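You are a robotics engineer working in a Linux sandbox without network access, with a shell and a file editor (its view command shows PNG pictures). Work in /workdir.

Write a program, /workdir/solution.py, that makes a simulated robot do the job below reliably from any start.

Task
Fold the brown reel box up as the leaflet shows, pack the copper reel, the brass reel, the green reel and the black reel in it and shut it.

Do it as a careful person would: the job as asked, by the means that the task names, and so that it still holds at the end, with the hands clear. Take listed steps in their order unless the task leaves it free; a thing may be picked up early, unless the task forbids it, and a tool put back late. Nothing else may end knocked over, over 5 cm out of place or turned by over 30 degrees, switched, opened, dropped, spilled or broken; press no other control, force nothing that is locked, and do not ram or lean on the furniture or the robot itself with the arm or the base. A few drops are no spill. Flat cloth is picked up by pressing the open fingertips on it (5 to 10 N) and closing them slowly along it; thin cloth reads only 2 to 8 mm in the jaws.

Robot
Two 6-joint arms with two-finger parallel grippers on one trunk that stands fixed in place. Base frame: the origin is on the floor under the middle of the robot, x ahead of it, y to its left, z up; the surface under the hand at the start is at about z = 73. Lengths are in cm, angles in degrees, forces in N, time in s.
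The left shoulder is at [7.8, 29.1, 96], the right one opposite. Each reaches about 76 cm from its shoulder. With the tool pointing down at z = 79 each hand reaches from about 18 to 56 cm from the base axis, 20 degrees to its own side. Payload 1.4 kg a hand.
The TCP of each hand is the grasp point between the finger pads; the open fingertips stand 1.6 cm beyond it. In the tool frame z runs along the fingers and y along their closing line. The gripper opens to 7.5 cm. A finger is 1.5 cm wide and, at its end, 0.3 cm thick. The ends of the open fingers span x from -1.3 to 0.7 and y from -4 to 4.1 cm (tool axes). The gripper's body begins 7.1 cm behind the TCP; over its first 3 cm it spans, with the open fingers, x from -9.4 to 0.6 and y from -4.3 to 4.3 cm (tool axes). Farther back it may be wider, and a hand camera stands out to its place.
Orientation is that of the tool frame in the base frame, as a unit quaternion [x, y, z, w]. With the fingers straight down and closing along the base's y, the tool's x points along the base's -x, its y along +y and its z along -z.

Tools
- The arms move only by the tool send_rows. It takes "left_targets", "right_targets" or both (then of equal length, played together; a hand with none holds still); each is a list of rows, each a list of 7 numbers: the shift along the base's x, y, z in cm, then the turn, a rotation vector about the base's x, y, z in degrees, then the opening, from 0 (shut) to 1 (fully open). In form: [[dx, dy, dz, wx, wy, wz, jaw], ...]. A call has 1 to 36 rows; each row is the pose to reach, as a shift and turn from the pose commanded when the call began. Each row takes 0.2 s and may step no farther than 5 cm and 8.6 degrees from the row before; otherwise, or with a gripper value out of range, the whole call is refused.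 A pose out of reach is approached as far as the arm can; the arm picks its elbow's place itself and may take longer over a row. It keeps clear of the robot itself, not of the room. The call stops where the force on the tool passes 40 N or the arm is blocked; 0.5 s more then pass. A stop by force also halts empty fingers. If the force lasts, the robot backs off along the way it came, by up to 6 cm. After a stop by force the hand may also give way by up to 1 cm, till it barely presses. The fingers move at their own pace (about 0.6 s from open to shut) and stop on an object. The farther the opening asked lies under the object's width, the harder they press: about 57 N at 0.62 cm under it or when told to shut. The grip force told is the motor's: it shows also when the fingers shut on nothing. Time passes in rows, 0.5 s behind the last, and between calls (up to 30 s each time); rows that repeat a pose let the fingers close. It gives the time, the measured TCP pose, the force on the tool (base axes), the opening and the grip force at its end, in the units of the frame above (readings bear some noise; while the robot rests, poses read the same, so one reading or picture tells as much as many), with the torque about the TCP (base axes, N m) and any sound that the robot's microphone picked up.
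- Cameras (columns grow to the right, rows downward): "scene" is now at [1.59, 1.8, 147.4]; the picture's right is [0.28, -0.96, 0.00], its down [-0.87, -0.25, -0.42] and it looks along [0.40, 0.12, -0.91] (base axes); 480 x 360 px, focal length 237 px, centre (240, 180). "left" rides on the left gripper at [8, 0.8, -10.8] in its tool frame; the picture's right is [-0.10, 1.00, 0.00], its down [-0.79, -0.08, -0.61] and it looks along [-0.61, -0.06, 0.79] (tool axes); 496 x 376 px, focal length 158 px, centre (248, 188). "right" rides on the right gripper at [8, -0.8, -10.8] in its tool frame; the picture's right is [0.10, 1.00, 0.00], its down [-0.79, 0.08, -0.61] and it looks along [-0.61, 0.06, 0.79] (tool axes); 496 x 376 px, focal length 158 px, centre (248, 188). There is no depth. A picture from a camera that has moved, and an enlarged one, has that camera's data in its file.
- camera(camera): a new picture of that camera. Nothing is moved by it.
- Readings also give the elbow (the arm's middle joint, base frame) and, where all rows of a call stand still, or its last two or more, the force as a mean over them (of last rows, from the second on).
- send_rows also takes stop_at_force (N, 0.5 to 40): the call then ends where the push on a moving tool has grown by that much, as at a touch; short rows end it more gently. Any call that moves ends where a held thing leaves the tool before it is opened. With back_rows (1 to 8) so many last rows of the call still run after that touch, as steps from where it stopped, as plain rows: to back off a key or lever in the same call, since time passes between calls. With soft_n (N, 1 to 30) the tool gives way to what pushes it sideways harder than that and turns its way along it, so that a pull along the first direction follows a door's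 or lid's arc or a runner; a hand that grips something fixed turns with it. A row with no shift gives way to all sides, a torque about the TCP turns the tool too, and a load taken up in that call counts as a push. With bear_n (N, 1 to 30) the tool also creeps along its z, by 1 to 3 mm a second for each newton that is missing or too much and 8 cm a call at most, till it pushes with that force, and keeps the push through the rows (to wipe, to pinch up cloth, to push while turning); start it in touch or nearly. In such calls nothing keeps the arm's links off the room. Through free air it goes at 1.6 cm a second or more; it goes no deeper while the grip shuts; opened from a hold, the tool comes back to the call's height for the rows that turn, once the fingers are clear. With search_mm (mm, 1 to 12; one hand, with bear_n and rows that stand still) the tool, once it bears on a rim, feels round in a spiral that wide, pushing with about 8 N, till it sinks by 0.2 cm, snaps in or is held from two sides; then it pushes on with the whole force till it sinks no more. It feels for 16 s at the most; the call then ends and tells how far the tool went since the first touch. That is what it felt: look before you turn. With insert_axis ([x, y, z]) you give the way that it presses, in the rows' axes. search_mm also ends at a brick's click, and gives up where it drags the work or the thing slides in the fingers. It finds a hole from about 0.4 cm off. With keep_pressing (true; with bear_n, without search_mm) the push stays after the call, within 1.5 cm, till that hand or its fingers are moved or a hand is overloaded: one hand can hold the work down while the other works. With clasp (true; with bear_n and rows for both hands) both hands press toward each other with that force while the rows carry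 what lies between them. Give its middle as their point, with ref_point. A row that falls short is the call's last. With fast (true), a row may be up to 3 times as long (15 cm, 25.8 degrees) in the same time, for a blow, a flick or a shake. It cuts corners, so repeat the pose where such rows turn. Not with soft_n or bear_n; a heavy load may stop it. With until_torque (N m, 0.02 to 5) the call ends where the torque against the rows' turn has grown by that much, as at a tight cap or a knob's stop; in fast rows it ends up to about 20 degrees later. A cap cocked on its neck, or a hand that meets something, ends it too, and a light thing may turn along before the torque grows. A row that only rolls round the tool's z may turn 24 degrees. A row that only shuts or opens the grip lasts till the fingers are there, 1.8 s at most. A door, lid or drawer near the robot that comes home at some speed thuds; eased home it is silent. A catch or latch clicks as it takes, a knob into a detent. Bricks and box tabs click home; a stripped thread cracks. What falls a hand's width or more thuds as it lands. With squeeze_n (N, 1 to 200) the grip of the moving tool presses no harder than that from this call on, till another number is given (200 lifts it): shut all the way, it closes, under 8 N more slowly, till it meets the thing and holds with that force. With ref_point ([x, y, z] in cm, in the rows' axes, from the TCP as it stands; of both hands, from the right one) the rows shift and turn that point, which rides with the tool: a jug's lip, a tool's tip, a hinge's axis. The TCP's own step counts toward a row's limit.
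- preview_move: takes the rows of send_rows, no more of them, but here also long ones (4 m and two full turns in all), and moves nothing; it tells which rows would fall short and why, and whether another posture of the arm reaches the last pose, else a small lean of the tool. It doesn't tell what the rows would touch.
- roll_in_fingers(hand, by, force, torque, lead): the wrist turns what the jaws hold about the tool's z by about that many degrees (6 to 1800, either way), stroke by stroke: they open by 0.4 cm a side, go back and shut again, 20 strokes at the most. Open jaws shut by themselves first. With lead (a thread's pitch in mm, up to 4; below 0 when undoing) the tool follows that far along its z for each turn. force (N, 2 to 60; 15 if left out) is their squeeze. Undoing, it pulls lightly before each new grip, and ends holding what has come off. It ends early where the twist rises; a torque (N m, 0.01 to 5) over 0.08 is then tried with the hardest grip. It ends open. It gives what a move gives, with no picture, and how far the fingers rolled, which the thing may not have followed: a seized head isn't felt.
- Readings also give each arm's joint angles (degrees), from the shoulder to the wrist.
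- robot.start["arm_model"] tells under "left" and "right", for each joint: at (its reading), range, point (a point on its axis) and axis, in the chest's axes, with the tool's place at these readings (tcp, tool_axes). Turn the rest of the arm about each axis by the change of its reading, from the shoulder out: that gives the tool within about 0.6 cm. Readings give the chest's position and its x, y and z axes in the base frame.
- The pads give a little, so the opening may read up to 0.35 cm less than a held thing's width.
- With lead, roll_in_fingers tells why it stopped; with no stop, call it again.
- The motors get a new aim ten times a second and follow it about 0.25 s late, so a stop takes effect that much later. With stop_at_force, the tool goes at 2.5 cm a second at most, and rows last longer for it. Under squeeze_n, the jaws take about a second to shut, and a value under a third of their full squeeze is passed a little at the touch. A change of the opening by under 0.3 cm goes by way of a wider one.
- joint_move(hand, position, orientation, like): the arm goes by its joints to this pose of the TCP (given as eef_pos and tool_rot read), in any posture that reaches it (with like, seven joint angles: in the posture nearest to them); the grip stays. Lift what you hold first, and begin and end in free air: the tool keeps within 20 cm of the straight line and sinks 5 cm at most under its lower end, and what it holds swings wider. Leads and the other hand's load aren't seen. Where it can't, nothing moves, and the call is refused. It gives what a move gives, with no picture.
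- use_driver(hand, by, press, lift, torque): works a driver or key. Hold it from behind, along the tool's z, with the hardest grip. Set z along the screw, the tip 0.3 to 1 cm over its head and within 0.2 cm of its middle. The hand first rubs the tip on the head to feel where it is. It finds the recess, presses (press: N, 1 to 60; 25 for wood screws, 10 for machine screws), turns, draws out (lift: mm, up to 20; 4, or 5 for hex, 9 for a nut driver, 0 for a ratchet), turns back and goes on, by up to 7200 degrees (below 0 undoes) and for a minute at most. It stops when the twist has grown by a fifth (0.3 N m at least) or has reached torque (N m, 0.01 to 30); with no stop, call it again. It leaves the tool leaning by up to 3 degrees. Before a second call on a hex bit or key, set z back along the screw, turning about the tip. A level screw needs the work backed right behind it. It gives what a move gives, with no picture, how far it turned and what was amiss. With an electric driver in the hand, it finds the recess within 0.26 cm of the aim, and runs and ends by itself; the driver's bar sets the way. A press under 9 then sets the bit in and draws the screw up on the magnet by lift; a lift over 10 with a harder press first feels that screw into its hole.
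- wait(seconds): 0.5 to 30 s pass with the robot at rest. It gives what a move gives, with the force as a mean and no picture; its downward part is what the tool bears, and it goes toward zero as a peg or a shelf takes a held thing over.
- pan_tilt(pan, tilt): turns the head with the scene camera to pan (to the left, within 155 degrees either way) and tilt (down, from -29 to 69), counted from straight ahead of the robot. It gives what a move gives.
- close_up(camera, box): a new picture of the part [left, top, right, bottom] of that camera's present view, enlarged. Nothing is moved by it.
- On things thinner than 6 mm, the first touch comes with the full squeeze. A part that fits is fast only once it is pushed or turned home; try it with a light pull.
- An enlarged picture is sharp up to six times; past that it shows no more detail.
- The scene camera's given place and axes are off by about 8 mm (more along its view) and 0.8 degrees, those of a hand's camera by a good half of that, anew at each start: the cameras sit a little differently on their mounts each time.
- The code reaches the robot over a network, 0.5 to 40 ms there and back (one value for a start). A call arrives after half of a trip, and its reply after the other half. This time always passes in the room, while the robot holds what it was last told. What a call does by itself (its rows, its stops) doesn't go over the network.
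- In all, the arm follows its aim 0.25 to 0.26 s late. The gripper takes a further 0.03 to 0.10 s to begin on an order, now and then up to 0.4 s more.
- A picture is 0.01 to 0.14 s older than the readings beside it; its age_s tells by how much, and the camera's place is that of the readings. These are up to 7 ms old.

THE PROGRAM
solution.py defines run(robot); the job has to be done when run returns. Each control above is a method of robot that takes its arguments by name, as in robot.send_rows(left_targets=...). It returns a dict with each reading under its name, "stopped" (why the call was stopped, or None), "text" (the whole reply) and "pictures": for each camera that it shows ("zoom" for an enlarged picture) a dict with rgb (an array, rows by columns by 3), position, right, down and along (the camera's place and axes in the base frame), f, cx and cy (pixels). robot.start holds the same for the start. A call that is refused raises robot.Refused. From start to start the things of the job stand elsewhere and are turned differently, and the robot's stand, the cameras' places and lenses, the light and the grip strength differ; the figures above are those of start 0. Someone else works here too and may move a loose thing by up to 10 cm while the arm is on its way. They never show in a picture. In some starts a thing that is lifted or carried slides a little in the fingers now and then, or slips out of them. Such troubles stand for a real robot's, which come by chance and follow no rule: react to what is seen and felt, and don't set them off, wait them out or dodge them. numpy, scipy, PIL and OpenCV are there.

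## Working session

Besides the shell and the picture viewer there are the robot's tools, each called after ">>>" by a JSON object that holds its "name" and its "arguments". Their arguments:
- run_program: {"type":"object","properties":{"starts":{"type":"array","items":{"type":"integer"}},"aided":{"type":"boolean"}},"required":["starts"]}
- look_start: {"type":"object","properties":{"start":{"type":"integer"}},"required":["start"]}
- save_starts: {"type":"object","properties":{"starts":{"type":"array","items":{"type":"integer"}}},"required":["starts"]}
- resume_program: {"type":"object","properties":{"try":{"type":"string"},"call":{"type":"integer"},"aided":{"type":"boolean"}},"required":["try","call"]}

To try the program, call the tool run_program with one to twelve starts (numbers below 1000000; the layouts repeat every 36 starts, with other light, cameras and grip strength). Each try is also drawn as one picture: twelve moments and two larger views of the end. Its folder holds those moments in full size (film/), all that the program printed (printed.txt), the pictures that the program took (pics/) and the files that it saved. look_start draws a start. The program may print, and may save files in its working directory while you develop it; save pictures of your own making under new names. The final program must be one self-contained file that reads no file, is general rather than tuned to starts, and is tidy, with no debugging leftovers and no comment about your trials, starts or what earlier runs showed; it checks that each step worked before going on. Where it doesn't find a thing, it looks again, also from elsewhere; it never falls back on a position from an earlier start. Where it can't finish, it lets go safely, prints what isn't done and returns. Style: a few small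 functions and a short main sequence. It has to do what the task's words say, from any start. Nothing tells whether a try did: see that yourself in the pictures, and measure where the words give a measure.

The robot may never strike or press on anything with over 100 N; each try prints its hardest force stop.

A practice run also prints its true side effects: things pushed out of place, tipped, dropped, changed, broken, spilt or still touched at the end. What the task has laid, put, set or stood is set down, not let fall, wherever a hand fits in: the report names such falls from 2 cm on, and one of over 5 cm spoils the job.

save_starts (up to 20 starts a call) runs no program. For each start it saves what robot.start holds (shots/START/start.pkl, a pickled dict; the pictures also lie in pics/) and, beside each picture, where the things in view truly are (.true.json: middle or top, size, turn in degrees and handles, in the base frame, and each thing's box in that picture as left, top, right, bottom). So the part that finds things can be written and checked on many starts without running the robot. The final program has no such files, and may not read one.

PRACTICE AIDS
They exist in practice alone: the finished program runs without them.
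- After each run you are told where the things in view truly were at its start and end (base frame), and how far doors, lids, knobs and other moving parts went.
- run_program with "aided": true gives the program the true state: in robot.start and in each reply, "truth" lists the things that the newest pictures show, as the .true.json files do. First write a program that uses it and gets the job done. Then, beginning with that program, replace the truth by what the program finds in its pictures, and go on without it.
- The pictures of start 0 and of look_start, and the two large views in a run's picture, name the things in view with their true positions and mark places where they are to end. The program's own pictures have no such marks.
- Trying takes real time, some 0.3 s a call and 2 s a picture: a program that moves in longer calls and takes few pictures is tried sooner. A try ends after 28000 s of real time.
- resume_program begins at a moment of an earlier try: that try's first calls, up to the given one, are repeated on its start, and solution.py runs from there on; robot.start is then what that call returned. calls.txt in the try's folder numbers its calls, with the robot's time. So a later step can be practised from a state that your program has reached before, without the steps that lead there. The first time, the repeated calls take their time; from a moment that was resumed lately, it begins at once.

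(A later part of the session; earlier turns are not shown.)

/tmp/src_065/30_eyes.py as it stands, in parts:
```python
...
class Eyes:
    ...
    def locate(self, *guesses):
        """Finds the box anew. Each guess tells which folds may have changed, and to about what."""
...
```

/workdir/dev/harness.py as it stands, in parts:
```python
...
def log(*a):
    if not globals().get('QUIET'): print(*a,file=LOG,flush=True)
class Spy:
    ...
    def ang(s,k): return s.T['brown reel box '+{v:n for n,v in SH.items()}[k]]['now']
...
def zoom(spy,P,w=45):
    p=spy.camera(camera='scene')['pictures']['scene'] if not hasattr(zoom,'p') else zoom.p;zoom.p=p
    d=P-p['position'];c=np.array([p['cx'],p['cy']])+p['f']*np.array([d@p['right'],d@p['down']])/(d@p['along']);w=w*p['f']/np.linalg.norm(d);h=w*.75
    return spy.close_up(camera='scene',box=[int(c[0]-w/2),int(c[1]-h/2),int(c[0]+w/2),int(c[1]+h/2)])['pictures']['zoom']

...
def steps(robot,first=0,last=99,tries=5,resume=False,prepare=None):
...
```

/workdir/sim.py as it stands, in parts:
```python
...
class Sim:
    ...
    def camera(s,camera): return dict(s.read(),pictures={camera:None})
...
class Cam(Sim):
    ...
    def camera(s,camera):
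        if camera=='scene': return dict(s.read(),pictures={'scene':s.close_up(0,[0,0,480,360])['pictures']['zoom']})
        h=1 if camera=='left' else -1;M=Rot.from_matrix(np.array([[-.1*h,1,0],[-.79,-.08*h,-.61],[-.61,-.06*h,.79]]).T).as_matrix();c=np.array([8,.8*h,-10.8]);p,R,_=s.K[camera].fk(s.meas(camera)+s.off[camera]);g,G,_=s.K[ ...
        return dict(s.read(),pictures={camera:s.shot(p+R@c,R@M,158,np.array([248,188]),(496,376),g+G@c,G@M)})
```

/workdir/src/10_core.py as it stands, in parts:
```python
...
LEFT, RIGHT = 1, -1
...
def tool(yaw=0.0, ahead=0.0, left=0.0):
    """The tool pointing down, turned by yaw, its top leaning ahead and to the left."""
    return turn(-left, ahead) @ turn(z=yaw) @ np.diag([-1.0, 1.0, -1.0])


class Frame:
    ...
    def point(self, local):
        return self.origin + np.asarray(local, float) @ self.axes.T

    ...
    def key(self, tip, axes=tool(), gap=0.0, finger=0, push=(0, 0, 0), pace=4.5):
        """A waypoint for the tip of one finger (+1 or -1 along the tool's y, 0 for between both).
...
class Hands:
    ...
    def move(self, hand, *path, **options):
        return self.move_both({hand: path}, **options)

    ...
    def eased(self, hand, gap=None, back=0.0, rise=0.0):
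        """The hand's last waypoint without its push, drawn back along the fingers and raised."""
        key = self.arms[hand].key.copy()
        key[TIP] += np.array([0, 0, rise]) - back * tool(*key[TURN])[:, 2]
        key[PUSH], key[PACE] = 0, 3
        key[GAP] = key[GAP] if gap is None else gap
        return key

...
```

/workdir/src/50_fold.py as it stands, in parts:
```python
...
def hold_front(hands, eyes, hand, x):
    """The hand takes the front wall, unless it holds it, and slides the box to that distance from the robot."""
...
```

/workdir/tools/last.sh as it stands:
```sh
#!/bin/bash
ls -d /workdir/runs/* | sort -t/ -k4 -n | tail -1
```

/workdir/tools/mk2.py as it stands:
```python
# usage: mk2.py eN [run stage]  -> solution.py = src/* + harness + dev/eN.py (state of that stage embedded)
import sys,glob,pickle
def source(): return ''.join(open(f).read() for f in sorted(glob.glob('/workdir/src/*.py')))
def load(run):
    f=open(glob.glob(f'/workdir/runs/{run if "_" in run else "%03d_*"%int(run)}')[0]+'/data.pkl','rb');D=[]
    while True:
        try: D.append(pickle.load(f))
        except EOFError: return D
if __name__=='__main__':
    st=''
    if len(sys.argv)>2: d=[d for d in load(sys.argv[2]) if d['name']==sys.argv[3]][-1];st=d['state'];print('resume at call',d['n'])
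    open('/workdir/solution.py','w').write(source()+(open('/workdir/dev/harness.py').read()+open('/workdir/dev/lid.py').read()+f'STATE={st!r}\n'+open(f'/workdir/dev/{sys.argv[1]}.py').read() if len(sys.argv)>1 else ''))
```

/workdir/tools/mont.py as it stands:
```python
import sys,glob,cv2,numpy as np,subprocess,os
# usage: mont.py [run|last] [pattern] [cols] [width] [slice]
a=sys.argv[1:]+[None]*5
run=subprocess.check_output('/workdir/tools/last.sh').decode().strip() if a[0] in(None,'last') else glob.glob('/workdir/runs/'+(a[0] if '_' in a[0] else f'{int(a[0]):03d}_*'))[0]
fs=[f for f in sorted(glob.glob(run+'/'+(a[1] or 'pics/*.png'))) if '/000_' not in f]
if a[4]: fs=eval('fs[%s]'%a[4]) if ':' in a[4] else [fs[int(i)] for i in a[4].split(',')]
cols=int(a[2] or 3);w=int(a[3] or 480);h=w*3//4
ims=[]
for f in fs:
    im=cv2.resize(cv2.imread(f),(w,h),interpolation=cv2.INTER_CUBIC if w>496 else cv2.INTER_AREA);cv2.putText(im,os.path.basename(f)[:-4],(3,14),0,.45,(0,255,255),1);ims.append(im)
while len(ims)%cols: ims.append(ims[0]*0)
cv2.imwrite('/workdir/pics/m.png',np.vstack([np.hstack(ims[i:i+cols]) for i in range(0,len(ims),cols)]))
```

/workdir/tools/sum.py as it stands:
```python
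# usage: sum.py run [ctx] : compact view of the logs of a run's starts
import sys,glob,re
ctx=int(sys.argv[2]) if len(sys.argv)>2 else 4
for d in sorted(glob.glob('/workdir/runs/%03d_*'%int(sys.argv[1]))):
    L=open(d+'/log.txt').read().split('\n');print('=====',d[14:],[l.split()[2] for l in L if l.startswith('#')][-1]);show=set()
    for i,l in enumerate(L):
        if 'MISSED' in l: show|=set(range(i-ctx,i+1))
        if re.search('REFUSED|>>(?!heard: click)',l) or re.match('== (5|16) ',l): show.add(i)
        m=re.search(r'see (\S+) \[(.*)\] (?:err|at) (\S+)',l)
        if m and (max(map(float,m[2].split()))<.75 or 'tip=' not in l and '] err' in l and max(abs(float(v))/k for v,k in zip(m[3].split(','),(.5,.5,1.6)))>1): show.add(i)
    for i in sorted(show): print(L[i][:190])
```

```bash
cd /workdir; python3 tools/sum.py 67 3
```

```text
===== 067_start49 t=299
== 5 (call 109) LS=79 LF=77 LB=89 RS=80 RF=77 RB=89 BW=-1 LID=1
   see hold_front [0.65 0.55] err -0.4,-0.2,1.3 BW=19/17
#143 hold_front t=272 box(34.2,-9.4,0.9;4/5) RS=81 LS=72 RF=79 LF=72 LB=87 FW=48 WT=42 IW=33 BW=16 |l e0.2,-0.4,1.2 F13 w2.32/42 
#144 hold_front t=274 box(36.2,-8.2,1.6;0/10) RS=78 LS=62 RF=86 LF=84 FW=79 WT=15 IW=-2 |l e1.0,-2.7,3.5 F17 w0.46/17 
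!!! MISSED lock the front wall's tabs the front wall is not in the jaws
#150 withdraw t=284 |r F1 w7.50 
#151 withdraw t=286 |l F1 w7.49 |r F1 w7.50 
   see hold_front [0.38 0.44] err -4.8,-7.0,7.3
!!! MISSED lock the front wall's tabs the box is not to be seen as it should be
#157 withdraw t=292 |r F2 w7.50 
#158 withdraw t=293 |l F2 w7.49 |r F2 w7.50 
   see hold_front [0.38 0.44] err -4.8,-7.0,7.3
!!! MISSED lock the front wall's tabs the box is not to be seen as it should be
===== 067_start50 t=497
== 5 (call 122) LS=82 LF=76 LB=89 RS=85 RF=76 RB=89 BW=-0 LID=0
== 16 (call 255) LS=89 LF=90 LB=91 RS=89 RF=90 RB=91 BW=89 LID=94 FW=90 WT=77 IW=102 LW=97 FL=86 RW=98
===== 067_start51 t=514
== 5 (call 134) LS=80 LF=76 LB=89 RS=84 RF=77 RB=89 BW=-0 LID=0
   see hold_front [0.72] err -0.2,0.3,-0.5 BW=39/41 FL=56/51
== 16 (call 268) LS=89 LF=90 LB=90 RS=89 RF=90 RB=90 BW=89 LID=94 FW=90 WT=78 IW=101 LW=96 FL=85 RW=92
===== 067_start53 t=475
== 5 (call 103) LS=79 LF=75 LB=89 RS=85 RF=78 RB=89 BW=-0 LID=0
== 16 (call 238) LS=89 LF=90 LB=90 RS=89 RF=90 RB=89 BW=88 LID=93 FW=90 WT=78 IW=101 LW=98 FL=87 RW=94
===== 067_start54 t=547
== 5 (call 122) LS=82 LF=77 LB=88 RS=84 RF=74 RB=89 BW=-0 LID=0
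#127 lift_front t=260 box(37.1,-4.9,4.3;0/40) BW=40 LID=0 |r F1 w0.02 
#128 lift_front t=264 box(34.2,-4.7,0.0;0/0) LS=89 BW=16 |l F12 w0.20/52 |r e1.6,0.3,0.6 F0 w0.02 !!ik l [26, 75, 38, 82, 73, 29] 3/0.1 
   see fold_front [0.93 0.97 0.91] err -0.0,0.0,-0.6 FW=28/1 BW=15/16 LS=89/89
!!! MISSED fold the front wall over the ears the front wall has not come up
== 16 (call 281) LS=89 LF=90 LB=90 RS=89 RF=90 RB=90 BW=90 LID=93 FW=90 WT=76 IW=103 LW=94 FL=87 RW=96
===== 067_start55 t=486
== 5 (call 108) LS=79 LF=76 LB=89 RS=79 RF=77 RB=89 BW=-1 LID=1
== 16 (call 254) LS=89 LF=90 LB=90 RS=89 RF=90 RB=90 BW=87 LID=91 FW=90 WT=78 IW=101 LW=94 FL=88 RW=98
===== 067_start57 t=491
== 5 (call 120) LS=80 LF=75 LB=89 RS=78 RF=76 RB=89 BW=-1 LID=1
== 16 (call 254) LS=89 LF=90 LB=90 RS=89 RF=90 RB=90 BW=90 LID=93 FW=90 WT=77 IW=102 LW=96 FL=87 RW=96
===== 067_start74 t=561
== 5 (call 115) LS=82 LF=75 LB=89 RS=79 RF=76 RB=88 BW=-1 LID=1
#166 raise_back t=320 BW=40 LW=2 |l F4 w0.00 
   see raise_back [0.89 0.89] err -0.2,0.0,-0.2 BW=43/40
#168 grip_panel t=325 LID=0 |l e-0.3,0.0,-0.5 F3 w0.00 
!!! MISSED raise the back wall and fold the flap the panel is not in the jaws
== 16 (call 291) LS=90 LF=90 LB=89 RS=89 RF=90 RB=90 BW=87 LID=91 FW=90 WT=79 IW=101 LW=91 FL=88 RW=93
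```

```bash
cd /workdir; sed -n '/== 5 /,/MISSED/p' runs/067_start49/log.txt | cut -c1-220; echo; sed -n '/== 5 /,/== 7 /p' runs/067_start54/log.txt | cut -c1-200; echo;  sed -n '/== 7 /,/== 8 /p' runs/067_start74/log.txt | cut -c1-200
```

```text
== 5 (call 109) LS=79 LF=77 LB=89 RS=80 RF=77 RB=89 BW=-1 LID=1
   see place_box [1.] err -0.2,-0.0,-0.2 LS=79/79 RS=83/80
#111 tip_tray t=224 LS=82 |l F3 w0.20/51 |r F1 w0.03 
#112 tip_tray t=226 box(36.1,-3.2,4.8;3/45) BW=45 |l F6 w0.20/51 
   see fold_front [0.94 0.54 0.52] err -2.3,-0.2,-0.2 BW=46/45 LS=81/83 RS=83/80 tip=45
#114 lift_front t=229 |r F2 w0.03 
#115 lift_front t=233 box(34.4,-3.5,0.0;4/0) RS=77 LS=89 RF=86 LF=89 FW=77 WT=7 IW=6 BW=19 |l F12 w0.20/51 |r e0.6,0.1,0.1 F2 w0.03 
   see fold_front [0.88 0.61 0.77] err 0.0,-0.2,0.4 FW=77/77 BW=16/19 LS=83/89
#117 roll_front t=237 RS=88 RF=90 FW=91 WT=58 IW=122 |r e0.1,-0.4,0.3 F12 w0.83/51 
#118 roll_front t=238 |l F5 w0.20/51 
#119 roll_front t=240 |l F2 w2.53 
#121 withdraw t=244 |l F1 w7.51 
== 6 (call 121) LS=90 LF=90 LB=88 RS=88 RF=90 RB=88 BW=18 LID=0 FW=90 WT=58 IW=121
#122 hold_front t=244 box(35.0,-3.4,0.3;-1/2) |r e0.5,-0.3,0.4 F5 w0.84/50 
   see hold_front [0.78] err 0.1,-0.0,0.3 BW=20/18
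#124 lock_front t=246 WT=59 IW=120 |r e0.4,-0.1,0.4 F2 w0.88/14 
   see lock_front [0.82] err 0.1,-0.1,0.3 BW=20/18
#126 lock_front t=249 |l e-0.2,0.4,0.3 F20 w0.00 
#127 lock_front t=250 WT=61 IW=118 |l e-0.5,0.7,-0.2 F30 w0.00 
#128 lock_front t=251 |r e0.4,-0.1,0.4 F3 w0.81/51 
#129 lock_front t=252 |l F1 w0.00 
#130 hold_front t=253 box(34.8,-2.9,0.2;-1/1) |r e0.3,-0.2,0.4 F6 w0.81/51 
   see hold_front [0.85] err 0.0,-0.1,-0.1 BW=19/18
#132 lock_front t=254 box(34.8,-2.6,0.2;-1/1) |r e0.4,0.1,0.4 F3 w0.89/14 
   see lock_front [0.84] err 0.1,-0.1,-0.1 BW=18/18
#134 lock_front t=256 |l e-0.1,0.4,0.3 F21 w0.00 
#135 lock_front t=257 WT=63 IW=117 |l e-0.4,0.7,-0.2 F29 w0.00 
#136 lock_front t=258 |r e0.3,0.1,0.4 F4 w0.85/51 
#137 lock_front t=260 |l F2 w0.00 
#138 withdraw t=262 box(32.0,-5.4,2.4;2/19) LS=88 FW=88 WT=48 IW=103 |r F2 w2.87/2 
#140 withdraw t=267 box(31.1,-9.3,0.0;0/0) RS=84 RF=82 LF=81 RB=87 FW=51 WT=35 IW=71 |l F2 w7.49 |r F1 w7.50 
   see hold_front [0.65 0.55] err -0.4,-0.2,1.3 BW=19/17
#143 hold_front t=272 box(34.2,-9.4,0.9;4/5) RS=81 LS=72 RF=79 LF=72 LB=87 FW=48 WT=42 IW=33 BW=16 |l e0.2,-0.4,1.2 F13 w2.32/42 
#144 hold_front t=274 box(36.2,-8.2,1.6;0/10) RS=78 LS=62 RF=86 LF=84 FW=79 WT=15 IW=-2 |l e1.0,-2.7,3.5 F17 w0.46/17 
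!!! MISSED lock the front wall's tabs the front wall is not in the jaws

== 5 (call 122) LS=82 LF=77 LB=88 RS=84 RF=74 RB=89 BW=-0 LID=0
   see place_box [0.9] err -0.1,-0.1,0.1 LS=82/82 RS=86/84
#124 tip_tray t=256 |l F1 w0.20/53 |r F1 w0.02 
#125 tip_tray t=258 box(37.1,-5.0,4.7;0/40) LS=80 BW=36 LID=4 |l e-0.1,0.4,-0.8 F3 w0.20/54 !!ik l [26, 75, 38, 82, 73, 29] 3/0.1 
   see fold_front [0.92 0.62 0.57] err -1.6,-0.0,-0.5 BW=41/36 LS=81/80 RS=85/84 tip=40
#127 lift_front t=260 box(37.1,-4.9,4.3;0/40) BW=40 LID=0 |r F1 w0.02 
#128 lift_front t=264 box(34.2,-4.7,0.0;0/0) LS=89 BW=16 |l F12 w0.20/52 |r e1.6,0.3,0.6 F0 w0.02 !!ik l [26, 75, 38, 82, 73, 29] 3/0.1 
   see fold_front [0.93 0.97 0.91] err -0.0,0.0,-0.6 FW=28/1 BW=15/16 LS=89/89
!!! MISSED fold the front wall over the ears the front wall has not come up
#130 withdraw t=267 LS=84 |l F1 w2.23 
#132 withdraw t=270 |l F1 w7.52 
#133 withdraw t=274 |r F1 w7.50 
#134 withdraw t=276 |l F0 w7.52 
#135 withdraw t=277 |r F2 w7.50 
   see place_box [0.89] err -0.2,-0.1,-0.2 FW=25/1 BW=16/15 LS=85/84 RS=85/84
#137 tip_tray t=282 LS=81 |l F2 w0.22/53 |r F2 w0.00 
#138 tip_tray t=284 box(37.2,-4.9,4.7;0/40) BW=37 LID=4 |l e-0.1,0.4,-0.7 F5 w0.22/53 !!ik l [26, 74, 38, 82, 73, 29] 3/0.1 
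   see fold_front [0.67 0.62 0.64 0.92 0.94 0.9 ] err -1.6,-0.2,0.0 FW=2/1 BW=39/40 LS=81/80 RS=86/84 tip=39
#141 lift_front t=288 box(37.2,-4.8,4.4;0/40) LS=79 BW=40 LID=0 |r F1 w0.00 
#142 lift_front t=292 box(35.3,-4.8,0.0;3/0) RS=78 LS=88 RF=85 LF=88 FW=72 WT=7 IW=6 BW=17 |l e0.4,0.2,-0.1 F12 w0.22/53 |r e1.0,0.3,0.4 F2 w0.00 !!ik l [26, 74, 38, 82, 73, 29] 3/0.1 
   see fold_front [1.   0.85 0.82] err 0.1,-0.1,0.1 FW=77/72 BW=16/17 LS=83/88
#144 roll_front t=296 box(34.9,-4.9,0.1;2/0) RS=89 RF=90 LF=90 FW=90 WT=70 IW=110 |r e-0.2,-0.5,-0.1 F6 w0.87/54 
#145 roll_front t=297 box(35.4,-4.7,0.2;2/1) |l F3 w0.22/53 
#146 roll_front t=299 |l F3 w2.52 
#148 withdraw t=303 |l F2 w7.51 
== 6 (call 148) LS=89 LF=90 LB=88 RS=89 RF=90 RB=88 BW=17 LID=0 FW=90 WT=70 IW=110
#149 hold_front t=304 box(34.2,-4.4,0.1;-1/0) |r F2 w0.86/53 
   see hold_front [0.91] err 0.1,0.0,0.2 BW=16/17
#151 lock_front t=305 |r F2 w0.91/14 
   see lock_front [0.91] err 0.1,0.0,0.2 BW=16/17
#153 lock_front t=309 WT=80 IW=100 |l e-0.2,0.6,0.1 F21 w0.01 >>heard: click, click 
#154 lock_front t=310 |r F3 w0.81/53 
#155 lock_front t=311 |l F1 w0.01 
== 7 (call 155) LS=89 LF=90 LB=88 RS=89 RF=90 RB=88 BW=16 LID=0 FW=90 WT=80 IW=100

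== 7 (call 156) LS=90 LF=90 LB=88 RS=89 RF=90 RB=86 BW=17 LID=2 FW=90 WT=81 IW=99
#157 withdraw t=299 |l F2 w2.86 
#159 withdraw t=304 |l F2 w7.50 |r F2 w7.52 
   see hold_front [0.9] err -0.0,0.1,-0.2 BW=16/17
#161 hold_front t=309 |r F2 w0.84/59 
#162 hold_front t=310 box(31.4,-4.0,0.1;0/0) |r F4 w0.84/59 
   see hold_front [0.9] err -0.1,0.0,-0.4 BW=16/17
#164 raise_back t=315 LID=14 LW=5 |l F4 w0.00 
#165 raise_back(w) t=318 
#166 raise_back t=320 BW=40 LW=2 |l F4 w0.00 
   see raise_back [0.89 0.89] err -0.2,0.0,-0.2 BW=43/40
#168 grip_panel t=325 LID=0 |l e-0.3,0.0,-0.5 F3 w0.00 
!!! MISSED raise the back wall and fold the flap the panel is not in the jaws
#169 withdraw t=328 |l F2 w7.51 
#170 withdraw t=330 WT=79 |r e-0.4,-0.3,-0.2 F2 w2.84 
#172 withdraw t=335 |r F1 w7.50 
#173 withdraw t=337 |l F1 w7.51 
#174 withdraw t=338 |r F1 w7.50 
#175 withdraw t=339 |l F2 w7.51 |r F1 w7.50 
   see hold_front [0.94] err -0.2,0.0,-0.2 BW=44/40
#177 hold_front t=345 box(30.7,-3.9,0.0;0/0) IW=101 |r e-0.6,-0.1,-0.2 F4 w0.87/59 
#178 hold_front t=345 |r e-0.6,-0.1,-0.2 F5 w0.87/60 
   see hold_front [0.88] err -0.2,0.0,-0.3 BW=42/40
#180 raise_back t=351 box(30.5,-3.7,0.1;2/0) LID=14 LW=4 |l F4 w0.00 
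#181 raise_back(w) t=354 
#182 raise_back t=355 BW=44 LW=2 |l F5 w0.00 
   see raise_back [0.95 0.9 ] err -0.1,0.1,-0.2 BW=46/44
#184 grip_panel t=360 LID=3 FL=47 |l e0.5,-0.3,0.6 F3 w0.19/59 
#185 fold_flap t=362 LID=1 FL=104 |l F2 w0.19/59 
#186 fold_flap t=364 FL=51 |l F3 w5.00 
== 8 (call 186) LS=90 LF=90 LB=90 RS=89 RF=90 RB=88 BW=44 LID=0 FW=90 WT=79 IW=101 LW=1 FL=51
```

```bash
cd /workdir; for d in runs/0{48,49,51,52,55,65,67}_*; do echo "${d#runs/} $(sed -n '/== 5 /,/== 7 /p' $d/log.txt | grep -E 'roll_front|lock_front|lift_front' | grep -E 'WT=|click|F[23][0-9]' | sed -E 's/#[0-9]+ //; s/t=[0-9]+ //; s/box\([^)]*\) //; s/(RS|LS|RF|LF|BW|RB|LB|IW|LID)=[-0-9]+ //g; s/ w0[.0-9\/]+//g; s/_front//; s/!!ik.*//; s/>>heard: //; s/lift (FW=[0-9]+) WT=[0-9]+ .*\|r/\1/' | tr '\n' ';' | cut -c1-260)"; done
```

```text
048_start0 FW=76 e0.6,-0.1,0.2 F1 ;roll FW=90 WT=76 |r e1.7,-0.8,0.6 F15 w1.62/49 ;roll WT=70 |l F2 ;roll WT=72 |l F2 w2.52 ;
049_start12 
049_start20 FW=78 e0.6,-0.4,-0.3 F1 ;roll FW=90 WT=74 |r e-0.1,-0.6,-0.1 F12 ;
049_start29 
049_start9 FW=73 e0.7,0.1,0.3 F2 ;roll FW=90 WT=70 |r e0.2,-0.8,0.0 F7 ;
051_start41 FW=76 e0.5,-0.1,0.1 F2 ;roll FW=90 WT=69 |r e0.4,-0.3,0.1 F8 ;lock WT=74 |l e-0.3,0.4,0.1 F17 ;lock WT=81 |l e-0.5,0.6,-0.3 F29 click, click ;
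051_start48 FW=75 e0.5,0.2,0.3 F2 ;roll FW=90 WT=71 |r e0.2,-0.9,-0.2 F6 ;lock WT=80 |l F19 click, click ;
051_start52 FW=77 e0.5,-0.0,0.1 F3 ;roll FW=90 WT=70 |r e0.3,-0.4,0.1 F9 ;lock WT=74 |l e-0.0,0.4,0.1 F18 ;lock WT=81 |l e-0.2,0.6,-0.3 F30 click, click ;
051_start56 FW=74 e0.6,-0.1,0.1 F2 ;roll FW=90 WT=69 |r e-0.1,-0.6,-0.1 F9 ;lock WT=74 |l e-0.0,0.4,0.2 F20 ;lock WT=81 |l e-0.3,0.7,-0.4 F28 click, click ;
051_start65 FW=76 e0.6,0.0,0.1 F2 ;roll FW=90 WT=70 |r e-0.2,-0.6,-0.0 F10 ;lock WT=73 |l e-0.3,0.4,0.0 F16 ;lock WT=81 |l e-0.5,0.6,-0.3 F29 click, click ;
051_start70 FW=74 e0.5,0.0,0.1 F2 ;roll FW=90 WT=71 |r e0.2,-0.7,-0.1 F6 ;lock WT=78 |l e-0.1,0.4,0.1 F18 ;lock WT=81 |l e-0.3,0.6,-0.2 F29 click, click ;
052_start37 
052_start38 FW=77 e0.6,0.0,-0.0 F1 ;roll FW=91 WT=20 |r e0.7,0.2,7.0 F7 >>right hand out of reach, : row 3 (row 3: the arm would meet the other arm; short by 1.0 cm and 1.0 degrees) ;
052_start39 FW=73 e0.8,0.2,0.3 F2 ;roll FW=90 WT=70 |r F8 ;lock WT=71 |l F18 ;lock WT=82 |l e-0.5,0.4,-0.4 F28 click, click ;
052_start40 FW=71 e0.8,0.4,0.5 F3 ;roll FW=90 WT=69 |r e0.4,-0.3,0.0 F6 ;lock WT=79 |l F19 ;lock WT=81 |l F30 click, click ;
052_start41 FW=76 e0.5,-0.1,0.1 F2 ;roll FW=90 WT=71 |r e0.3,-0.5,0.1 F10 ;lock WT=74 |l F18 ;lock WT=81 |l e-0.4,0.5,-0.3 F28 click, click ;
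052_start42 FW=76 e0.5,0.1,0.2 F2 ;roll FW=90 WT=72 |r e0.1,-0.6,0.0 F9 ;lock WT=77 |l F19 ;lock WT=81 |l F29 click, click ;
052_start43 FW=74 e0.5,0.0,0.1 F2 ;roll FW=90 WT=70 |r e0.5,-0.4,0.0 F6 ;lock WT=81 |l F19 click, click ;
052_start44 FW=77 e0.5,-0.0,0.0 F2 ;roll FW=90 WT=70 |r e0.2,-0.4,0.0 F10 ;lock WT=74 |l F19 ;lock WT=82 |l e-0.4,0.4,-0.3 F28 click, click ;
052_start46 FW=77 e0.6,0.0,0.1 F1 ;roll FW=90 WT=71 |r e0.3,-0.5,0.1 F11 ;lock WT=80 |l F18 ;lock |l e-0.4,0.6,-0.3 F28 click, click ;
052_start47 FW=76 e0.6,-0.1,0.0 F2 ;roll FW=90 WT=72 |r e0.4,-0.5,0.2 F9 ;lock WT=79 |l F17 ;lock WT=81 |l e-0.5,0.5,-0.3 F28 click, click ;
055_start37 FW=76 e0.6,0.3,0.2 F1 ;roll FW=90 WT=71 |r e0.1,-0.7,-0.0 F8 ;lock WT=80 |l e-0.4,0.4,-0.1 F17 ;lock |l e-0.6,0.5,-0.3 F28 click, click ;
055_start38 FW=78 e0.7,0.2,0.3 F2 ;roll FW=90 WT=69 |r e-0.1,-0.6,0.0 F9 ;lock WT=72 |l e-0.5,0.6,0.1 F19 ;lock WT=81 |l e-0.8,0.8,-0.3 F29 click, click ;
055_start39 FW=74 e0.9,0.2,0.3 F1 ;roll FW=90 WT=70 |r F9 ;lock WT=72 |l e-0.1,0.4,0.1 F20 ;lock WT=83 |l e-0.4,0.7,-0.5 F29 click, click ;
055_start41 FW=77 e0.7,0.1,0.2 F1 ;roll FW=90 WT=70 |r F10 ;lock WT=75 |l e-0.2,0.4,0.1 F18 ;lock WT=81 |l e-0.4,0.6,-0.2 F30 click, click ;
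065_start39 FW=74 e0.8,0.2,0.3 F1 ;roll FW=90 WT=70 |r F8 ;lock WT=72 |l e-0.3,0.5,0.1 F18 ;lock WT=82 |l e-0.5,0.8,-0.4 F28 click, click ;
065_start43 FW=76 e0.6,0.2,0.3 F2 ;roll FW=90 WT=70 |r e0.3,-0.7,-0.0 F4 ;lock WT=80 |l e-0.2,0.4,0.2 F19 click, click ;
065_start44 FW=78 e0.6,0.1,0.3 F3 ;roll FW=90 WT=70 |r F8 ;lock WT=74 |l e-0.1,0.4,0.2 F19 ;lock WT=81 |l e-0.4,0.7,-0.4 F29 click, click ;
065_start46 FW=77 e0.6,0.1,0.1 F1 ;roll FW=90 WT=70 |r e0.0,-0.6,-0.0 F8 ;lock WT=79 |l e-0.1,0.4,0.2 F18 ;lock WT=81 |l e-0.3,0.7,-0.4 F30 click, click ;
065_start47 FW=77 e0.6,0.1,0.2 F1 ;roll FW=90 WT=70 |r e0.3,-0.5,-0.0 F9 ;lock WT=81 |l e-0.5,0.7,-0.3 F30 click, click ;
065_start49 FW=77 e0.6,0.2,0.2 F2 ;roll FW=90 WT=72 |r e0.1,-0.4,-0.0 F9 ;lock WT=81 |l e-0.1,0.5,0.1 F19 click, click ;
067_start49 FW=77 e0.6,0.1,0.1 F2 ;roll FW=91 WT=58 |r e0.1,-0.4,0.3 F12 ;lock WT=59 |r e0.4,-0.1,0.4 F2 ;lock |l e-0.2,0.4,0.3 F20 ;lock WT=61 |l e-0.5,0.7,-0.2 F30 ;lock |l e-0.1,0.4,0.3 F21 ;lock WT=63 |l e-0.4,0.7,-0.2 F29 ;
067_start50 FW=74 e0.9,0.3,0.6 F2 ;roll FW=90 WT=70 |r e0.0,-0.7,-0.2 F8 ;lock WT=81 |l e-0.2,0.4,0.2 F21 click, click ;
067_start51 FW=78 e0.6,0.1,0.0 F2 ;roll FW=90 WT=71 |r e0.0,-0.8,-0.2 F7 ;lock WT=78 |l e-0.1,0.5,0.0 F19 ;lock WT=81 |l e-0.2,0.6,-0.2 F30 click, click ;
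067_start53 FW=76 e0.6,0.2,0.2 F2 ;roll FW=90 WT=71 |r e0.2,-0.5,0.0 F7 ;lock WT=74 |l e-0.2,0.4,0.0 F19 ;lock WT=81 |l e-0.3,0.5,-0.2 F29 click, click ;
067_start54 FW=72 e1.0,0.3,0.4 F2 ;roll FW=90 WT=70 |r e-0.2,-0.5,-0.1 F6 ;lock WT=80 |l e-0.2,0.6,0.1 F21 click, click ;
067_start55 FW=76 e0.5,0.1,0.4 F2 ;roll FW=90 WT=72 |r e0.3,-0.6,0.0 F7 ;lock WT=80 |l F20 ;lock |l e-0.4,0.5,-0.1 F29 click, click ;
067_start57 FW=78 e0.7,0.0,0.0 F2 ;roll FW=90 WT=70 |r e0.2,-0.4,0.0 F10 ;lock WT=75 |l F18 ;lock WT=81 |l e-0.3,0.6,-0.3 F29 click, click ;
067_start74 FW=78 e0.7,0.3,0.3 F2 ;roll FW=90 WT=71 |r e0.2,-0.6,0.0 F10 ;lock |l e-0.4,0.5,0.3 F21 ;lock |l e-0.7,0.7,-0.1 F29 ;lock |l e-0.4,0.6,0.3 F20 ;lock |l e-0.8,0.9,-0.2 F31 ;lock WT=78 |r e-0.3,-0.5,0.2 F20 ;lock WT=81 |r e-0.5,-0.6,-0.1 F28 click, click ;
```

```bash
cd /workdir; cat > dev/e5.py <<'E'
def run(robot):
    def prepare(spy,hands,eyes):
        def at(height, down=0.0, pace=4.5):
            return box.key([u, -(5.2 + height / 4) * hand, height], tool(25 * hand, 10, -25 * hand), push=(0, 0, -down), pace=pace)
        hand=RIGHT
        for u in (-5.85,-5.5):
            hold_front(hands, eyes, hand, 34)
            hands.move(hand, *[hands.eased(hand)] * 3, squeeze_n=10)
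            box = eyes.locate()
            hands.move(-hand, at(9), at(6.6), at(5.5, 3, 0.4), at(5.4, 15))
            spy.camera(camera='left');spy.camera(camera='right');zoom(spy,box.point([-6,4,4]),20)
            if hands.clicks < 2:
                hands.move(-hand, at(5.4, 27))
            hands.move(hand, *[hands.eased(hand)] * 2, squeeze_n=200)
            hands.move(-hand, at(5.5), at(9))
            if hands.clicks >= 2: return
    steps(robot,6,6,resume=True,prepare=prepare)
E
python3 tools/mk2.py e5 067_start49 6
```

```text
resume at call 121
```

>>> {"name": "resume_program", "arguments": {"try": "067_start49", "call": 121, "aided": true}}

```text
start 49: the program ran to its end; ended at 260 s after 24 calls; force stops 0; side effects: reel box front is still touched; reel box inner is still touched; picture: runs/068_start49/film.png
truly, at the start (base frame, cm): brown reel box middle [34.9, -4.5, 73.1], turned -83.0 degrees; copper reel middle [31.3, -38.3, 74.0], turned -14.0 degrees; brown reel box inside top [35.1, -4.5, 73.3], turned -83.0 degrees; brass reel middle [32.4, 15.5, 74.0], turned -79.0 degrees; green reel middle [46.7, -29.7, 74.0], turned 2.0 degrees; black reel middle [43.8, 14.9, 74.0], turned 82.0 degrees; brown reel box left side middle [33.4, 7.1, 73.1], turned to 0.0 degrees (shut 90.0, open 0.0); brown reel box left front ear middle [24.3, 6.0, 73.1], turned to -0.0 degrees (shut 90.0, open 0.0); brown reel box left back ear middle [42.5, 8.3, 73.1], turned to 0.0 degrees (shut 90.0, open 0.0); brown reel box right side middle [36.4, -16.1, 73.1], turned to 0.0 degrees (shut 90.0, open 0.0); brown reel box right front ear middle [27.2, -17.3, 73.1], turned to -0.0 degrees (shut 90.0, open 0.0); brown reel box front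 wall middle [25.8, -5.7, 73.1], turned to -0.0 degrees (shut 90.0, open 0.0); brown reel box back wall middle [44.1, -3.3, 73.1], turned to -0.0 degrees (shut 90.0, open 0.0); brown reel box right back ear middle [45.5, -15.0, 73.1], turned to 0.0 degrees (shut 90.0, open 0.0); brown reel box wall top middle [22.9, -6.0, 73.1], turned to -0.0 degrees (shut 90.0, open 0.0); brown reel box left lid wing middle [51.7, 8.3, 73.1], turned to 0.0 degrees (shut 90.0, open 0.0)
truly, at the end (base frame, cm): brown reel box middle [34.4, -2.5, 73.2], turned -90.0 degrees; copper reel middle [31.3, -38.3, 74.0], turned -14.0 degrees; brass reel middle [32.4, 15.5, 74.0], turned -79.0 degrees; green reel middle [46.7, -29.7, 74.0], turned 2.0 degrees; black reel middle [50.2, 20.0, 74.0], turned 81.0 degrees; brown reel box inner wall middle [28.3, -2.5, 76.1], turned to 118.7 degrees (shut 90.0, open 0.0); brown reel box front wall middle [27.7, -2.5, 75.7], turned to 90.4 degrees (shut 90.0, open 0.0); brown reel box wall top middle [28.0, -2.5, 78.5], turned to 60.9 degrees (shut 90.0, open 0.0); brown reel box right side middle [34.4, -11.7, 75.8], turned to 88.0 degrees (shut 90.0, open 0.0); brown reel box left side middle [34.4, 6.7, 75.8], turned to 89.7 degrees (shut 90.0, open 0.0); brown reel box right back ear middle [40.8, -8.9, 75.9], turned to 87.6 degrees (shut 90.0, open 0.0); brown reel box left back ear middle [40.8, 3.8, 75.9], turned to 88.0 degrees (shut 90.0, open 0.0); brown reel box back wall middle [43.5, -2.5, 74.1], turned to 18.1 degrees (shut 90.0, open 0.0); brown reel box left lid wing middle [52.0, 8.1, 77.0], turned to 1.0 degrees (shut 90.0, open 0.0); brown reel box lid middle [51.7, -2.5, 76.9], turned to -0.1 degrees (shut 90.0, open 0.0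); brown reel box right lid wing middle [52.0, -13.1, 76.9], turned to 0.2 degrees (shut 90.0, open 0.0)
truly, parts that move: brown reel box left side turns from 90 (shut) to 0 (open) degrees: 0 at the start, 0 to 142 on the way, 89.7 at the end; brown reel box left front ear turns from 90 (shut) to 0 (open) degrees: -0 at the start, -15.7 to 140.7 on the way, 90 at the end; brown reel box left back ear turns from 90 (shut) to 0 (open) degrees: 0 at the start, -15.7 to 152.6 on the way, 88 at the end; brown reel box right side turns from 90 (shut) to 0 (open) degrees: 0 at the start, 0 to 144.7 on the way, 88 at the end; brown reel box right front ear turns from 90 (shut) to 0 (open) degrees: -0 at the start, -23.2 to 140.3 on the way, 90 at the end; brown reel box front wall turns from 90 (shut) to 0 (open) degrees: -0 at the start, -0 to 90.6 on the way, 90.4 at the end; brown reel box back wall turns from 90 (shut) to 0 (open) degrees: -0 at the start, -2.2 to 44.9 on the way, 18.1 at the end; brown reel box right back ear turns from 90 (shut) to 0 (open) degrees: 0 at the start, -23.2 to 152 on the way, 87.6 at the end
```

```bash
cd /workdir; cat runs/068_*/log.txt; python3 tools/mont.py 68 'pics/*.png' 3 520 3:6
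```

```text
#123 hold_front t=244 box(34.9,-3.4,0.2;-1/1) RS=88 LS=90 RF=90 LF=90 RB=88 LB=88 FW=90 WT=58 IW=121 BW=18 |r e0.4,-0.2,0.4 F7 w0.84/50 
   see hold_front [0.79] err 0.1,0.0,0.4 BW=19/18
#125 prepare t=246 |r e0.5,-0.1,0.5 F1 w0.90/13 
   see prepare [0.8] err 0.0,-0.0,0.2 BW=19/18
#127 prepare t=249 WT=60 IW=120 |l e-0.2,0.4,0.3 F20 w0.00 
#132 prepare t=250 |l e-0.5,0.7,-0.2 F29 w0.00 
#133 prepare t=251 |r e0.4,-0.1,0.4 F3 w0.81/50 
#134 prepare t=253 |l F1 w0.00 
#135 hold_front t=253 box(34.8,-3.0,0.1;-1/1) |r e0.3,-0.2,0.4 F6 w0.83/51 
   see hold_front [0.86] err 0.0,-0.1,-0.3 BW=18/18
#137 prepare t=254 box(34.6,-2.7,0.1;-1/1) |r e0.1,0.0,0.4 F2 w0.88/13 
   see prepare [0.9] err 0.0,-0.1,0.2 BW=18/18
#139 prepare t=257 |l e0.3,0.8,-1.8 F8 w0.00 
#143 prepare t=258 |l e0.4,0.8,-2.3 F19 w0.00 
#144 prepare t=259 |r e0.1,0.0,0.4 F4 w0.81/51 
#145 prepare t=260 |l F2 w0.00 
```

View /workdir/pics/m.png

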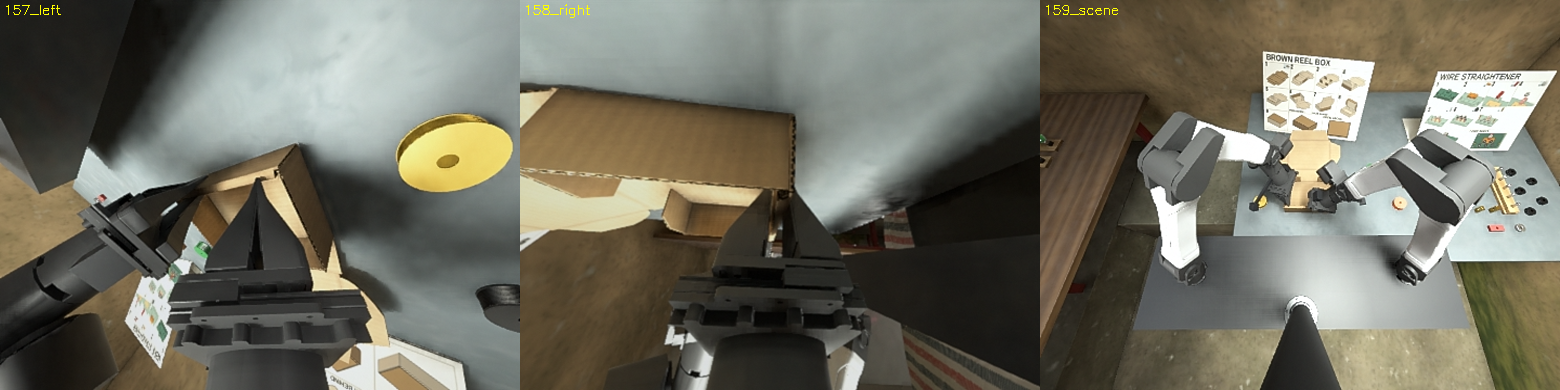

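```bash
cd /workdir; cat > dev/e5.py <<'E'
def run(robot):
    def prepare(spy,hands,eyes):
        def at(height, down=0.0, pace=4.5):
            return box.key([u, -(5.2 + height / 4) * hand, height], tool(25 * hand, 10, -25 * hand), push=(0, 0, -down), pace=pace)
        hand=RIGHT;u=-6.05
        def L(): log('      ',[spy.ang(k) for k in('FW','WT','IW','LF','RF')])
        hold_front(hands, eyes, hand, 34);L()
        hands.move(hand, *[hands.eased(hand)] * 3, squeeze_n=10);L()
        box = eyes.locate()
        hands.move(-hand, at(9), at(6.6), at(5.5, 3, 0.4), at(5.4, 20));L()
        for gap in (1.25,0,1.6,0,2.0,0):
            hands.move(hand, *[hands.eased(hand,gap)] * 3);L()
            if hands.clicks >= 2: break
        hands.move(-hand, at(5.4, 27));L()
        hands.move(hand, *[hands.eased(hand,0)] * 2, squeeze_n=200);L()
        hands.move(-hand, at(5.5), at(9));L()
    steps(robot,6,6,resume=True,prepare=prepare)
E
python3 tools/mk2.py e5 067_start49 6
```

```text
resume at call 121
```

>>> {"name": "resume_program", "arguments": {"try": "067_start49", "call": 121, "aided": true}}

```text
start 49: the program crashed; ended at 244 s after 3 calls; force stops 0; side effects: reel box front is still touched; reel box inner is still touched; picture: runs/069_start49/film.png
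truly, at the start (base frame, cm): brown reel box middle [34.9, -4.5, 73.1], turned -83.0 degrees; copper reel middle [31.3, -38.3, 74.0], turned -14.0 degrees; brown reel box inside top [35.1, -4.5, 73.3], turned -83.0 degrees; brass reel middle [32.4, 15.5, 74.0], turned -79.0 degrees; green reel middle [46.7, -29.7, 74.0], turned 2.0 degrees; black reel middle [43.8, 14.9, 74.0], turned 82.0 degrees; brown reel box left side middle [33.4, 7.1, 73.1], turned to 0.0 degrees (shut 90.0, open 0.0); brown reel box left front ear middle [24.3, 6.0, 73.1], turned to -0.0 degrees (shut 90.0, open 0.0); brown reel box left back ear middle [42.5, 8.3, 73.1], turned to 0.0 degrees (shut 90.0, open 0.0); brown reel box right side middle [36.4, -16.1, 73.1], turned to 0.0 degrees (shut 90.0, open 0.0); brown reel box right front ear middle [27.2, -17.3, 73.1], turned to -0.0 degrees (shut 90.0, open 0.0); brown reel box front wall middle [25.8, -5.7, 73.1], turned to -0.0 degrees (shut 90.0, open 0.0); brown reel box back wall middle [44.1, -3.3, 73.1], turned to -0.0 degrees (shut 90.0, open 0.0); brown reel box right back ear middle [45.5, -15.0, 73.1], turned to 0.0 degrees (shut 90.0, open 0.0); brown reel box wall top middle [22.9, -6.0, 73.1], turned to -0.0 degrees (shut 90.0, open 0.0); brown reel box left lid wing middle [51.7, 8.3, 73.1], turned to 0.0 degrees (shut 90.0, open 0.0)
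truly, at the end (base frame, cm): brown reel box middle [35.0, -3.4, 73.3], turned -91.0 degrees; copper reel middle [31.3, -38.3, 74.0], turned -14.0 degrees; brown reel box inside top [35.2, -3.4, 73.5], turned -91.0 degrees; brass reel middle [32.4, 15.5, 74.0], turned -79.0 degrees; green reel middle [46.7, -29.7, 74.0], turned 2.0 degrees; black reel middle [50.2, 20.0, 74.0], turned 81.0 degrees; brown reel box inner wall middle [28.9, -3.3, 76.1], turned to 121.1 degrees (shut 90.0, open 0.0); brown reel box front wall middle [28.3, -3.3, 75.7], turned to 90.5 degrees (shut 90.0, open 0.0); brown reel box wall top middle [28.6, -3.3, 78.4], turned to 58.3 degrees (shut 90.0, open 0.0); brown reel box right side middle [34.8, -12.6, 75.9], turned to 87.8 degrees (shut 90.0, open 0.0); brown reel box right back ear middle [41.3, -9.9, 76.1], turned to 87.7 degrees (shut 90.0, open 0.0); brown reel box left side middle [35.1, 5.8, 75.9], turned to 89.8 degrees (shut 90.0, open 0.0); brown reel box back wall middle [44.1, -3.5, 74.4], turned to 18.3 degrees (shut 90.0, open 0.0); brown reel box left back ear middle [41.4, 2.8, 76.1], turned to 88.1 degrees (shut 90.0, open 0.0); brown reel box lid middle [52.3, -3.6, 77.3], turned to -0.0 degrees (shut 90.0, open 0.0); brown reel box right lid wing middle [52.4, -14.2, 77.4], turned to 0.2 degrees (shut 90.0, open 0.0)
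truly, parts that move: brown reel box left side turns from 90 (shut) to 0 (open) degrees: 0 at the start, 0 to 89.8 on the way, 89.8 at the end; brown reel box left front ear turns from 90 (shut) to 0 (open) degrees: -0 at the start, -0 to -0 on the way, -0 at the end; brown reel box left back ear turns from 90 (shut) to 0 (open) degrees: 0 at the start, 0 to 88.1 on the way, 88.1 at the end; brown reel box right side turns from 90 (shut) to 0 (open) degrees: 0 at the start, 0 to 87.8 on the way, 87.8 at the end; brown reel box right front ear turns from 90 (shut) to 0 (open) degrees: -0 at the start, -0 to -0 on the way, -0 at the end; brown reel box front wall turns from 90 (shut) to 0 (open) degrees: -0 at the start, -0 to 90.5 on the way, 90.5 at the end; brown reel box back wall turns from 90 (shut) to 0 (open) degrees: -0 at the start, -0 to 18.4 on the way, 18.3 at the end; brown reel box right back ear turns from 90 (shut) to 0 (open) degrees: 0 at the start, 0 to 87.7 on the way, 87.7 at the end
Traceback (most recent call last):
  File "solution.py", line 1343, in run
    steps(robot,6,6,resume=True,prepare=prepare)
    ~~~~~^^^^^^^^^^^^^^^^^^^^^^^^^^^^^^^^^^^^^^^
  File "solution.py", line 1317, in steps
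    if prepare: prepare(spy,H,E)
                ~~~~~~~^^^^^^^^^
  File "solution.py", line 1333, in prepare
    hold_front(hands, eyes, hand, 34);L()
                                      ~^^
  File "solution.py", line 1332, in L
    def L(): log('      ',[spy.ang(k) for k in('FW','WT','IW','LF','RF')])
                           ~~~~~~~^^^
  File "solution.py", line 1235, in ang
    def ang(s,k): return s.T['brown reel box '+{v:n for n,v in SH.items()}[k]]['now']
                         ~~~^^^^^^^^^^^^^^^^^^^^^^^^^^^^^^^^^^^^^^^^^^^^^^^^^^
KeyError: 'brown reel box left front ear'
```

```bash
cd /workdir; cat runs/069_*/log.txt
```

```text
#123 hold_front t=244 box(35.0,-3.4,0.2;-1/2) RS=88 LS=90 RB=88 LB=88 FW=90 WT=58 IW=121 BW=18 |r e0.5,-0.2,0.4 F9 w0.84/50 
   see hold_front [0.8] err 0.1,0.0,0.5 BW=20/18
```

```bash
cd /workdir; sed -i "s/,'LF','RF')/)/" dev/e5.py; python3 tools/mk2.py e5 067_start49 6
```

```text
resume at call 121
```

>>> {"name": "resume_program", "arguments": {"try": "067_start49", "call": 121, "aided": true}}

```text
start 49: the program ran to its end; ended at 261 s after 15 calls; force stops 0; side effects: reel box front is still touched; reel box inner is still touched; picture: runs/070_start49/film.png
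truly, at the start (base frame, cm): brown reel box middle [34.9, -4.5, 73.1], turned -83.0 degrees; copper reel middle [31.3, -38.3, 74.0], turned -14.0 degrees; brown reel box inside top [35.1, -4.5, 73.3], turned -83.0 degrees; brass reel middle [32.4, 15.5, 74.0], turned -79.0 degrees; green reel middle [46.7, -29.7, 74.0], turned 2.0 degrees; black reel middle [43.8, 14.9, 74.0], turned 82.0 degrees; brown reel box left side middle [33.4, 7.1, 73.1], turned to 0.0 degrees (shut 90.0, open 0.0); brown reel box left front ear middle [24.3, 6.0, 73.1], turned to -0.0 degrees (shut 90.0, open 0.0); brown reel box left back ear middle [42.5, 8.3, 73.1], turned to 0.0 degrees (shut 90.0, open 0.0); brown reel box right side middle [36.4, -16.1, 73.1], turned to 0.0 degrees (shut 90.0, open 0.0); brown reel box right front ear middle [27.2, -17.3, 73.1], turned to -0.0 degrees (shut 90.0, open 0.0); brown reel box front wall middle [25.8, -5.7, 73.1], turned to -0.0 degrees (shut 90.0, open 0.0); brown reel box back wall middle [44.1, -3.3, 73.1], turned to -0.0 degrees (shut 90.0, open 0.0); brown reel box right back ear middle [45.5, -15.0, 73.1], turned to 0.0 degrees (shut 90.0, open 0.0); brown reel box wall top middle [22.9, -6.0, 73.1], turned to -0.0 degrees (shut 90.0, open 0.0); brown reel box left lid wing middle [51.7, 8.3, 73.1], turned to 0.0 degrees (shut 90.0, open 0.0)
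truly, at the end (base frame, cm): brown reel box middle [34.7, -3.3, 73.2], turned -91.0 degrees; copper reel middle [31.3, -38.3, 74.0], turned -14.0 degrees; brown reel box inside top [34.9, -3.3, 73.4], turned -91.0 degrees; brass reel middle [32.4, 15.5, 74.0], turned -79.0 degrees; green reel middle [46.7, -29.7, 74.0], turned 2.0 degrees; black reel middle [50.2, 20.0, 74.0], turned 81.0 degrees; brown reel box inner wall middle [28.7, -3.1, 75.9], turned to 107.6 degrees (shut 90.0, open 0.0); brown reel box front wall middle [28.0, -3.1, 75.7], turned to 89.9 degrees (shut 90.0, open 0.0); brown reel box wall top middle [28.3, -3.1, 78.4], turned to 72.6 degrees (shut 90.0, open 0.0); brown reel box right side middle [34.5, -12.5, 75.8], turned to 88.5 degrees (shut 90.0, open 0.0); brown reel box left side middle [34.9, 5.9, 75.8], turned to 88.5 degrees (shut 90.0, open 0.0); brown reel box right back ear middle [41.0, -9.8, 76.0], turned to 87.6 degrees (shut 90.0, open 0.0); brown reel box left back ear middle [41.3, 2.9, 76.0], turned to 88.1 degrees (shut 90.0, open 0.0); brown reel box back wall middle [43.8, -3.5, 74.1], turned to 16.8 degrees (shut 90.0, open 0.0); brown reel box lid middle [52.1, -3.7, 76.7], turned to -0.7 degrees (shut 90.0, open 0.0); brown reel box right lid wing middle [52.1, -14.3, 76.8], turned to 0.2 degrees (shut 90.0, open 0.0)
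truly, parts that move: brown reel box left side turns from 90 (shut) to 0 (open) degrees: 0 at the start, 0 to 89.9 on the way, 88.5 at the end; brown reel box left front ear turns from 90 (shut) to 0 (open) degrees: -0 at the start, -0 to -0 on the way, -0 at the end; brown reel box left back ear turns from 90 (shut) to 0 (open) degrees: 0 at the start, 0 to 88.1 on the way, 88.1 at the end; brown reel box right side turns from 90 (shut) to 0 (open) degrees: 0 at the start, 0 to 88.5 on the way, 88.5 at the end; brown reel box right front ear turns from 90 (shut) to 0 (open) degrees: -0 at the start, -0 to -0 on the way, -0 at the end; brown reel box front wall turns from 90 (shut) to 0 (open) degrees: -0 at the start, -0 to 90.5 on the way, 89.9 at the end; brown reel box back wall turns from 90 (shut) to 0 (open) degrees: -0 at the start, -0 to 18.4 on the way, 16.8 at the end; brown reel box right back ear turns from 90 (shut) to 0 (open) degrees: 0 at the start, 0 to 87.7 on the way, 87.6 at the end
```

```bash
cd /workdir; cat runs/070_*/log.txt
```

```text
#123 hold_front t=244 box(35.0,-3.3,0.2;-1/1) RS=88 LS=90 RB=88 LB=88 FW=90 WT=58 IW=121 BW=18 |r e0.5,-0.2,0.4 F7 w0.82/50 
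   see hold_front [0.79] err 0.0,-0.0,0.2 BW=20/18
       [90.5, 58.3, 121.1]
#125 prepare t=246 |r e0.4,-0.1,0.4 F2 w0.90/13 
       [90.5, 59.0, 120.4]
   see prepare [0.8] err 0.0,-0.0,0.1 BW=19/18
#127 prepare t=249 WT=60 IW=119 |l e-0.1,0.4,0.2 F25 w0.00 
       [90.5, 60.3, 119.2]
#128 prepare t=251 box(34.7,-3.3,0.1;-2/0) WT=72 IW=100 |r e0.5,0.0,0.4 F2 w1.41/10 
       [89.2, 72.5, 99.9]
#129 prepare t=252 |r e0.4,-0.0,0.4 F2 w1.40/9 
       [89.2, 72.5, 100.1]
#130 prepare t=254 |r e0.4,-0.1,0.3 F1 w1.58 
       [89.2, 72.6, 99.9]
#131 prepare t=255 |r e0.4,-0.1,0.3 F1 w1.40/10 
       [89.2, 72.4, 100.1]
#132 prepare t=256 |r e0.4,-0.1,0.3 F0 w2.00 
       [89.2, 72.9, 99.6]
#133 prepare t=258 |r e0.4,-0.1,0.3 F2 w1.40/12 
       [89.2, 72.5, 100.0]
#134 prepare t=259 |l e-0.3,0.6,-0.1 F30 w0.00 
       [89.2, 72.5, 100.1]
#135 prepare t=260 IW=107 BW=17 |r F1 w0.87/50 
       [89.9, 72.8, 107.4]
#136 prepare t=261 |l F1 w0.00 
       [89.9, 72.6, 107.6]
```

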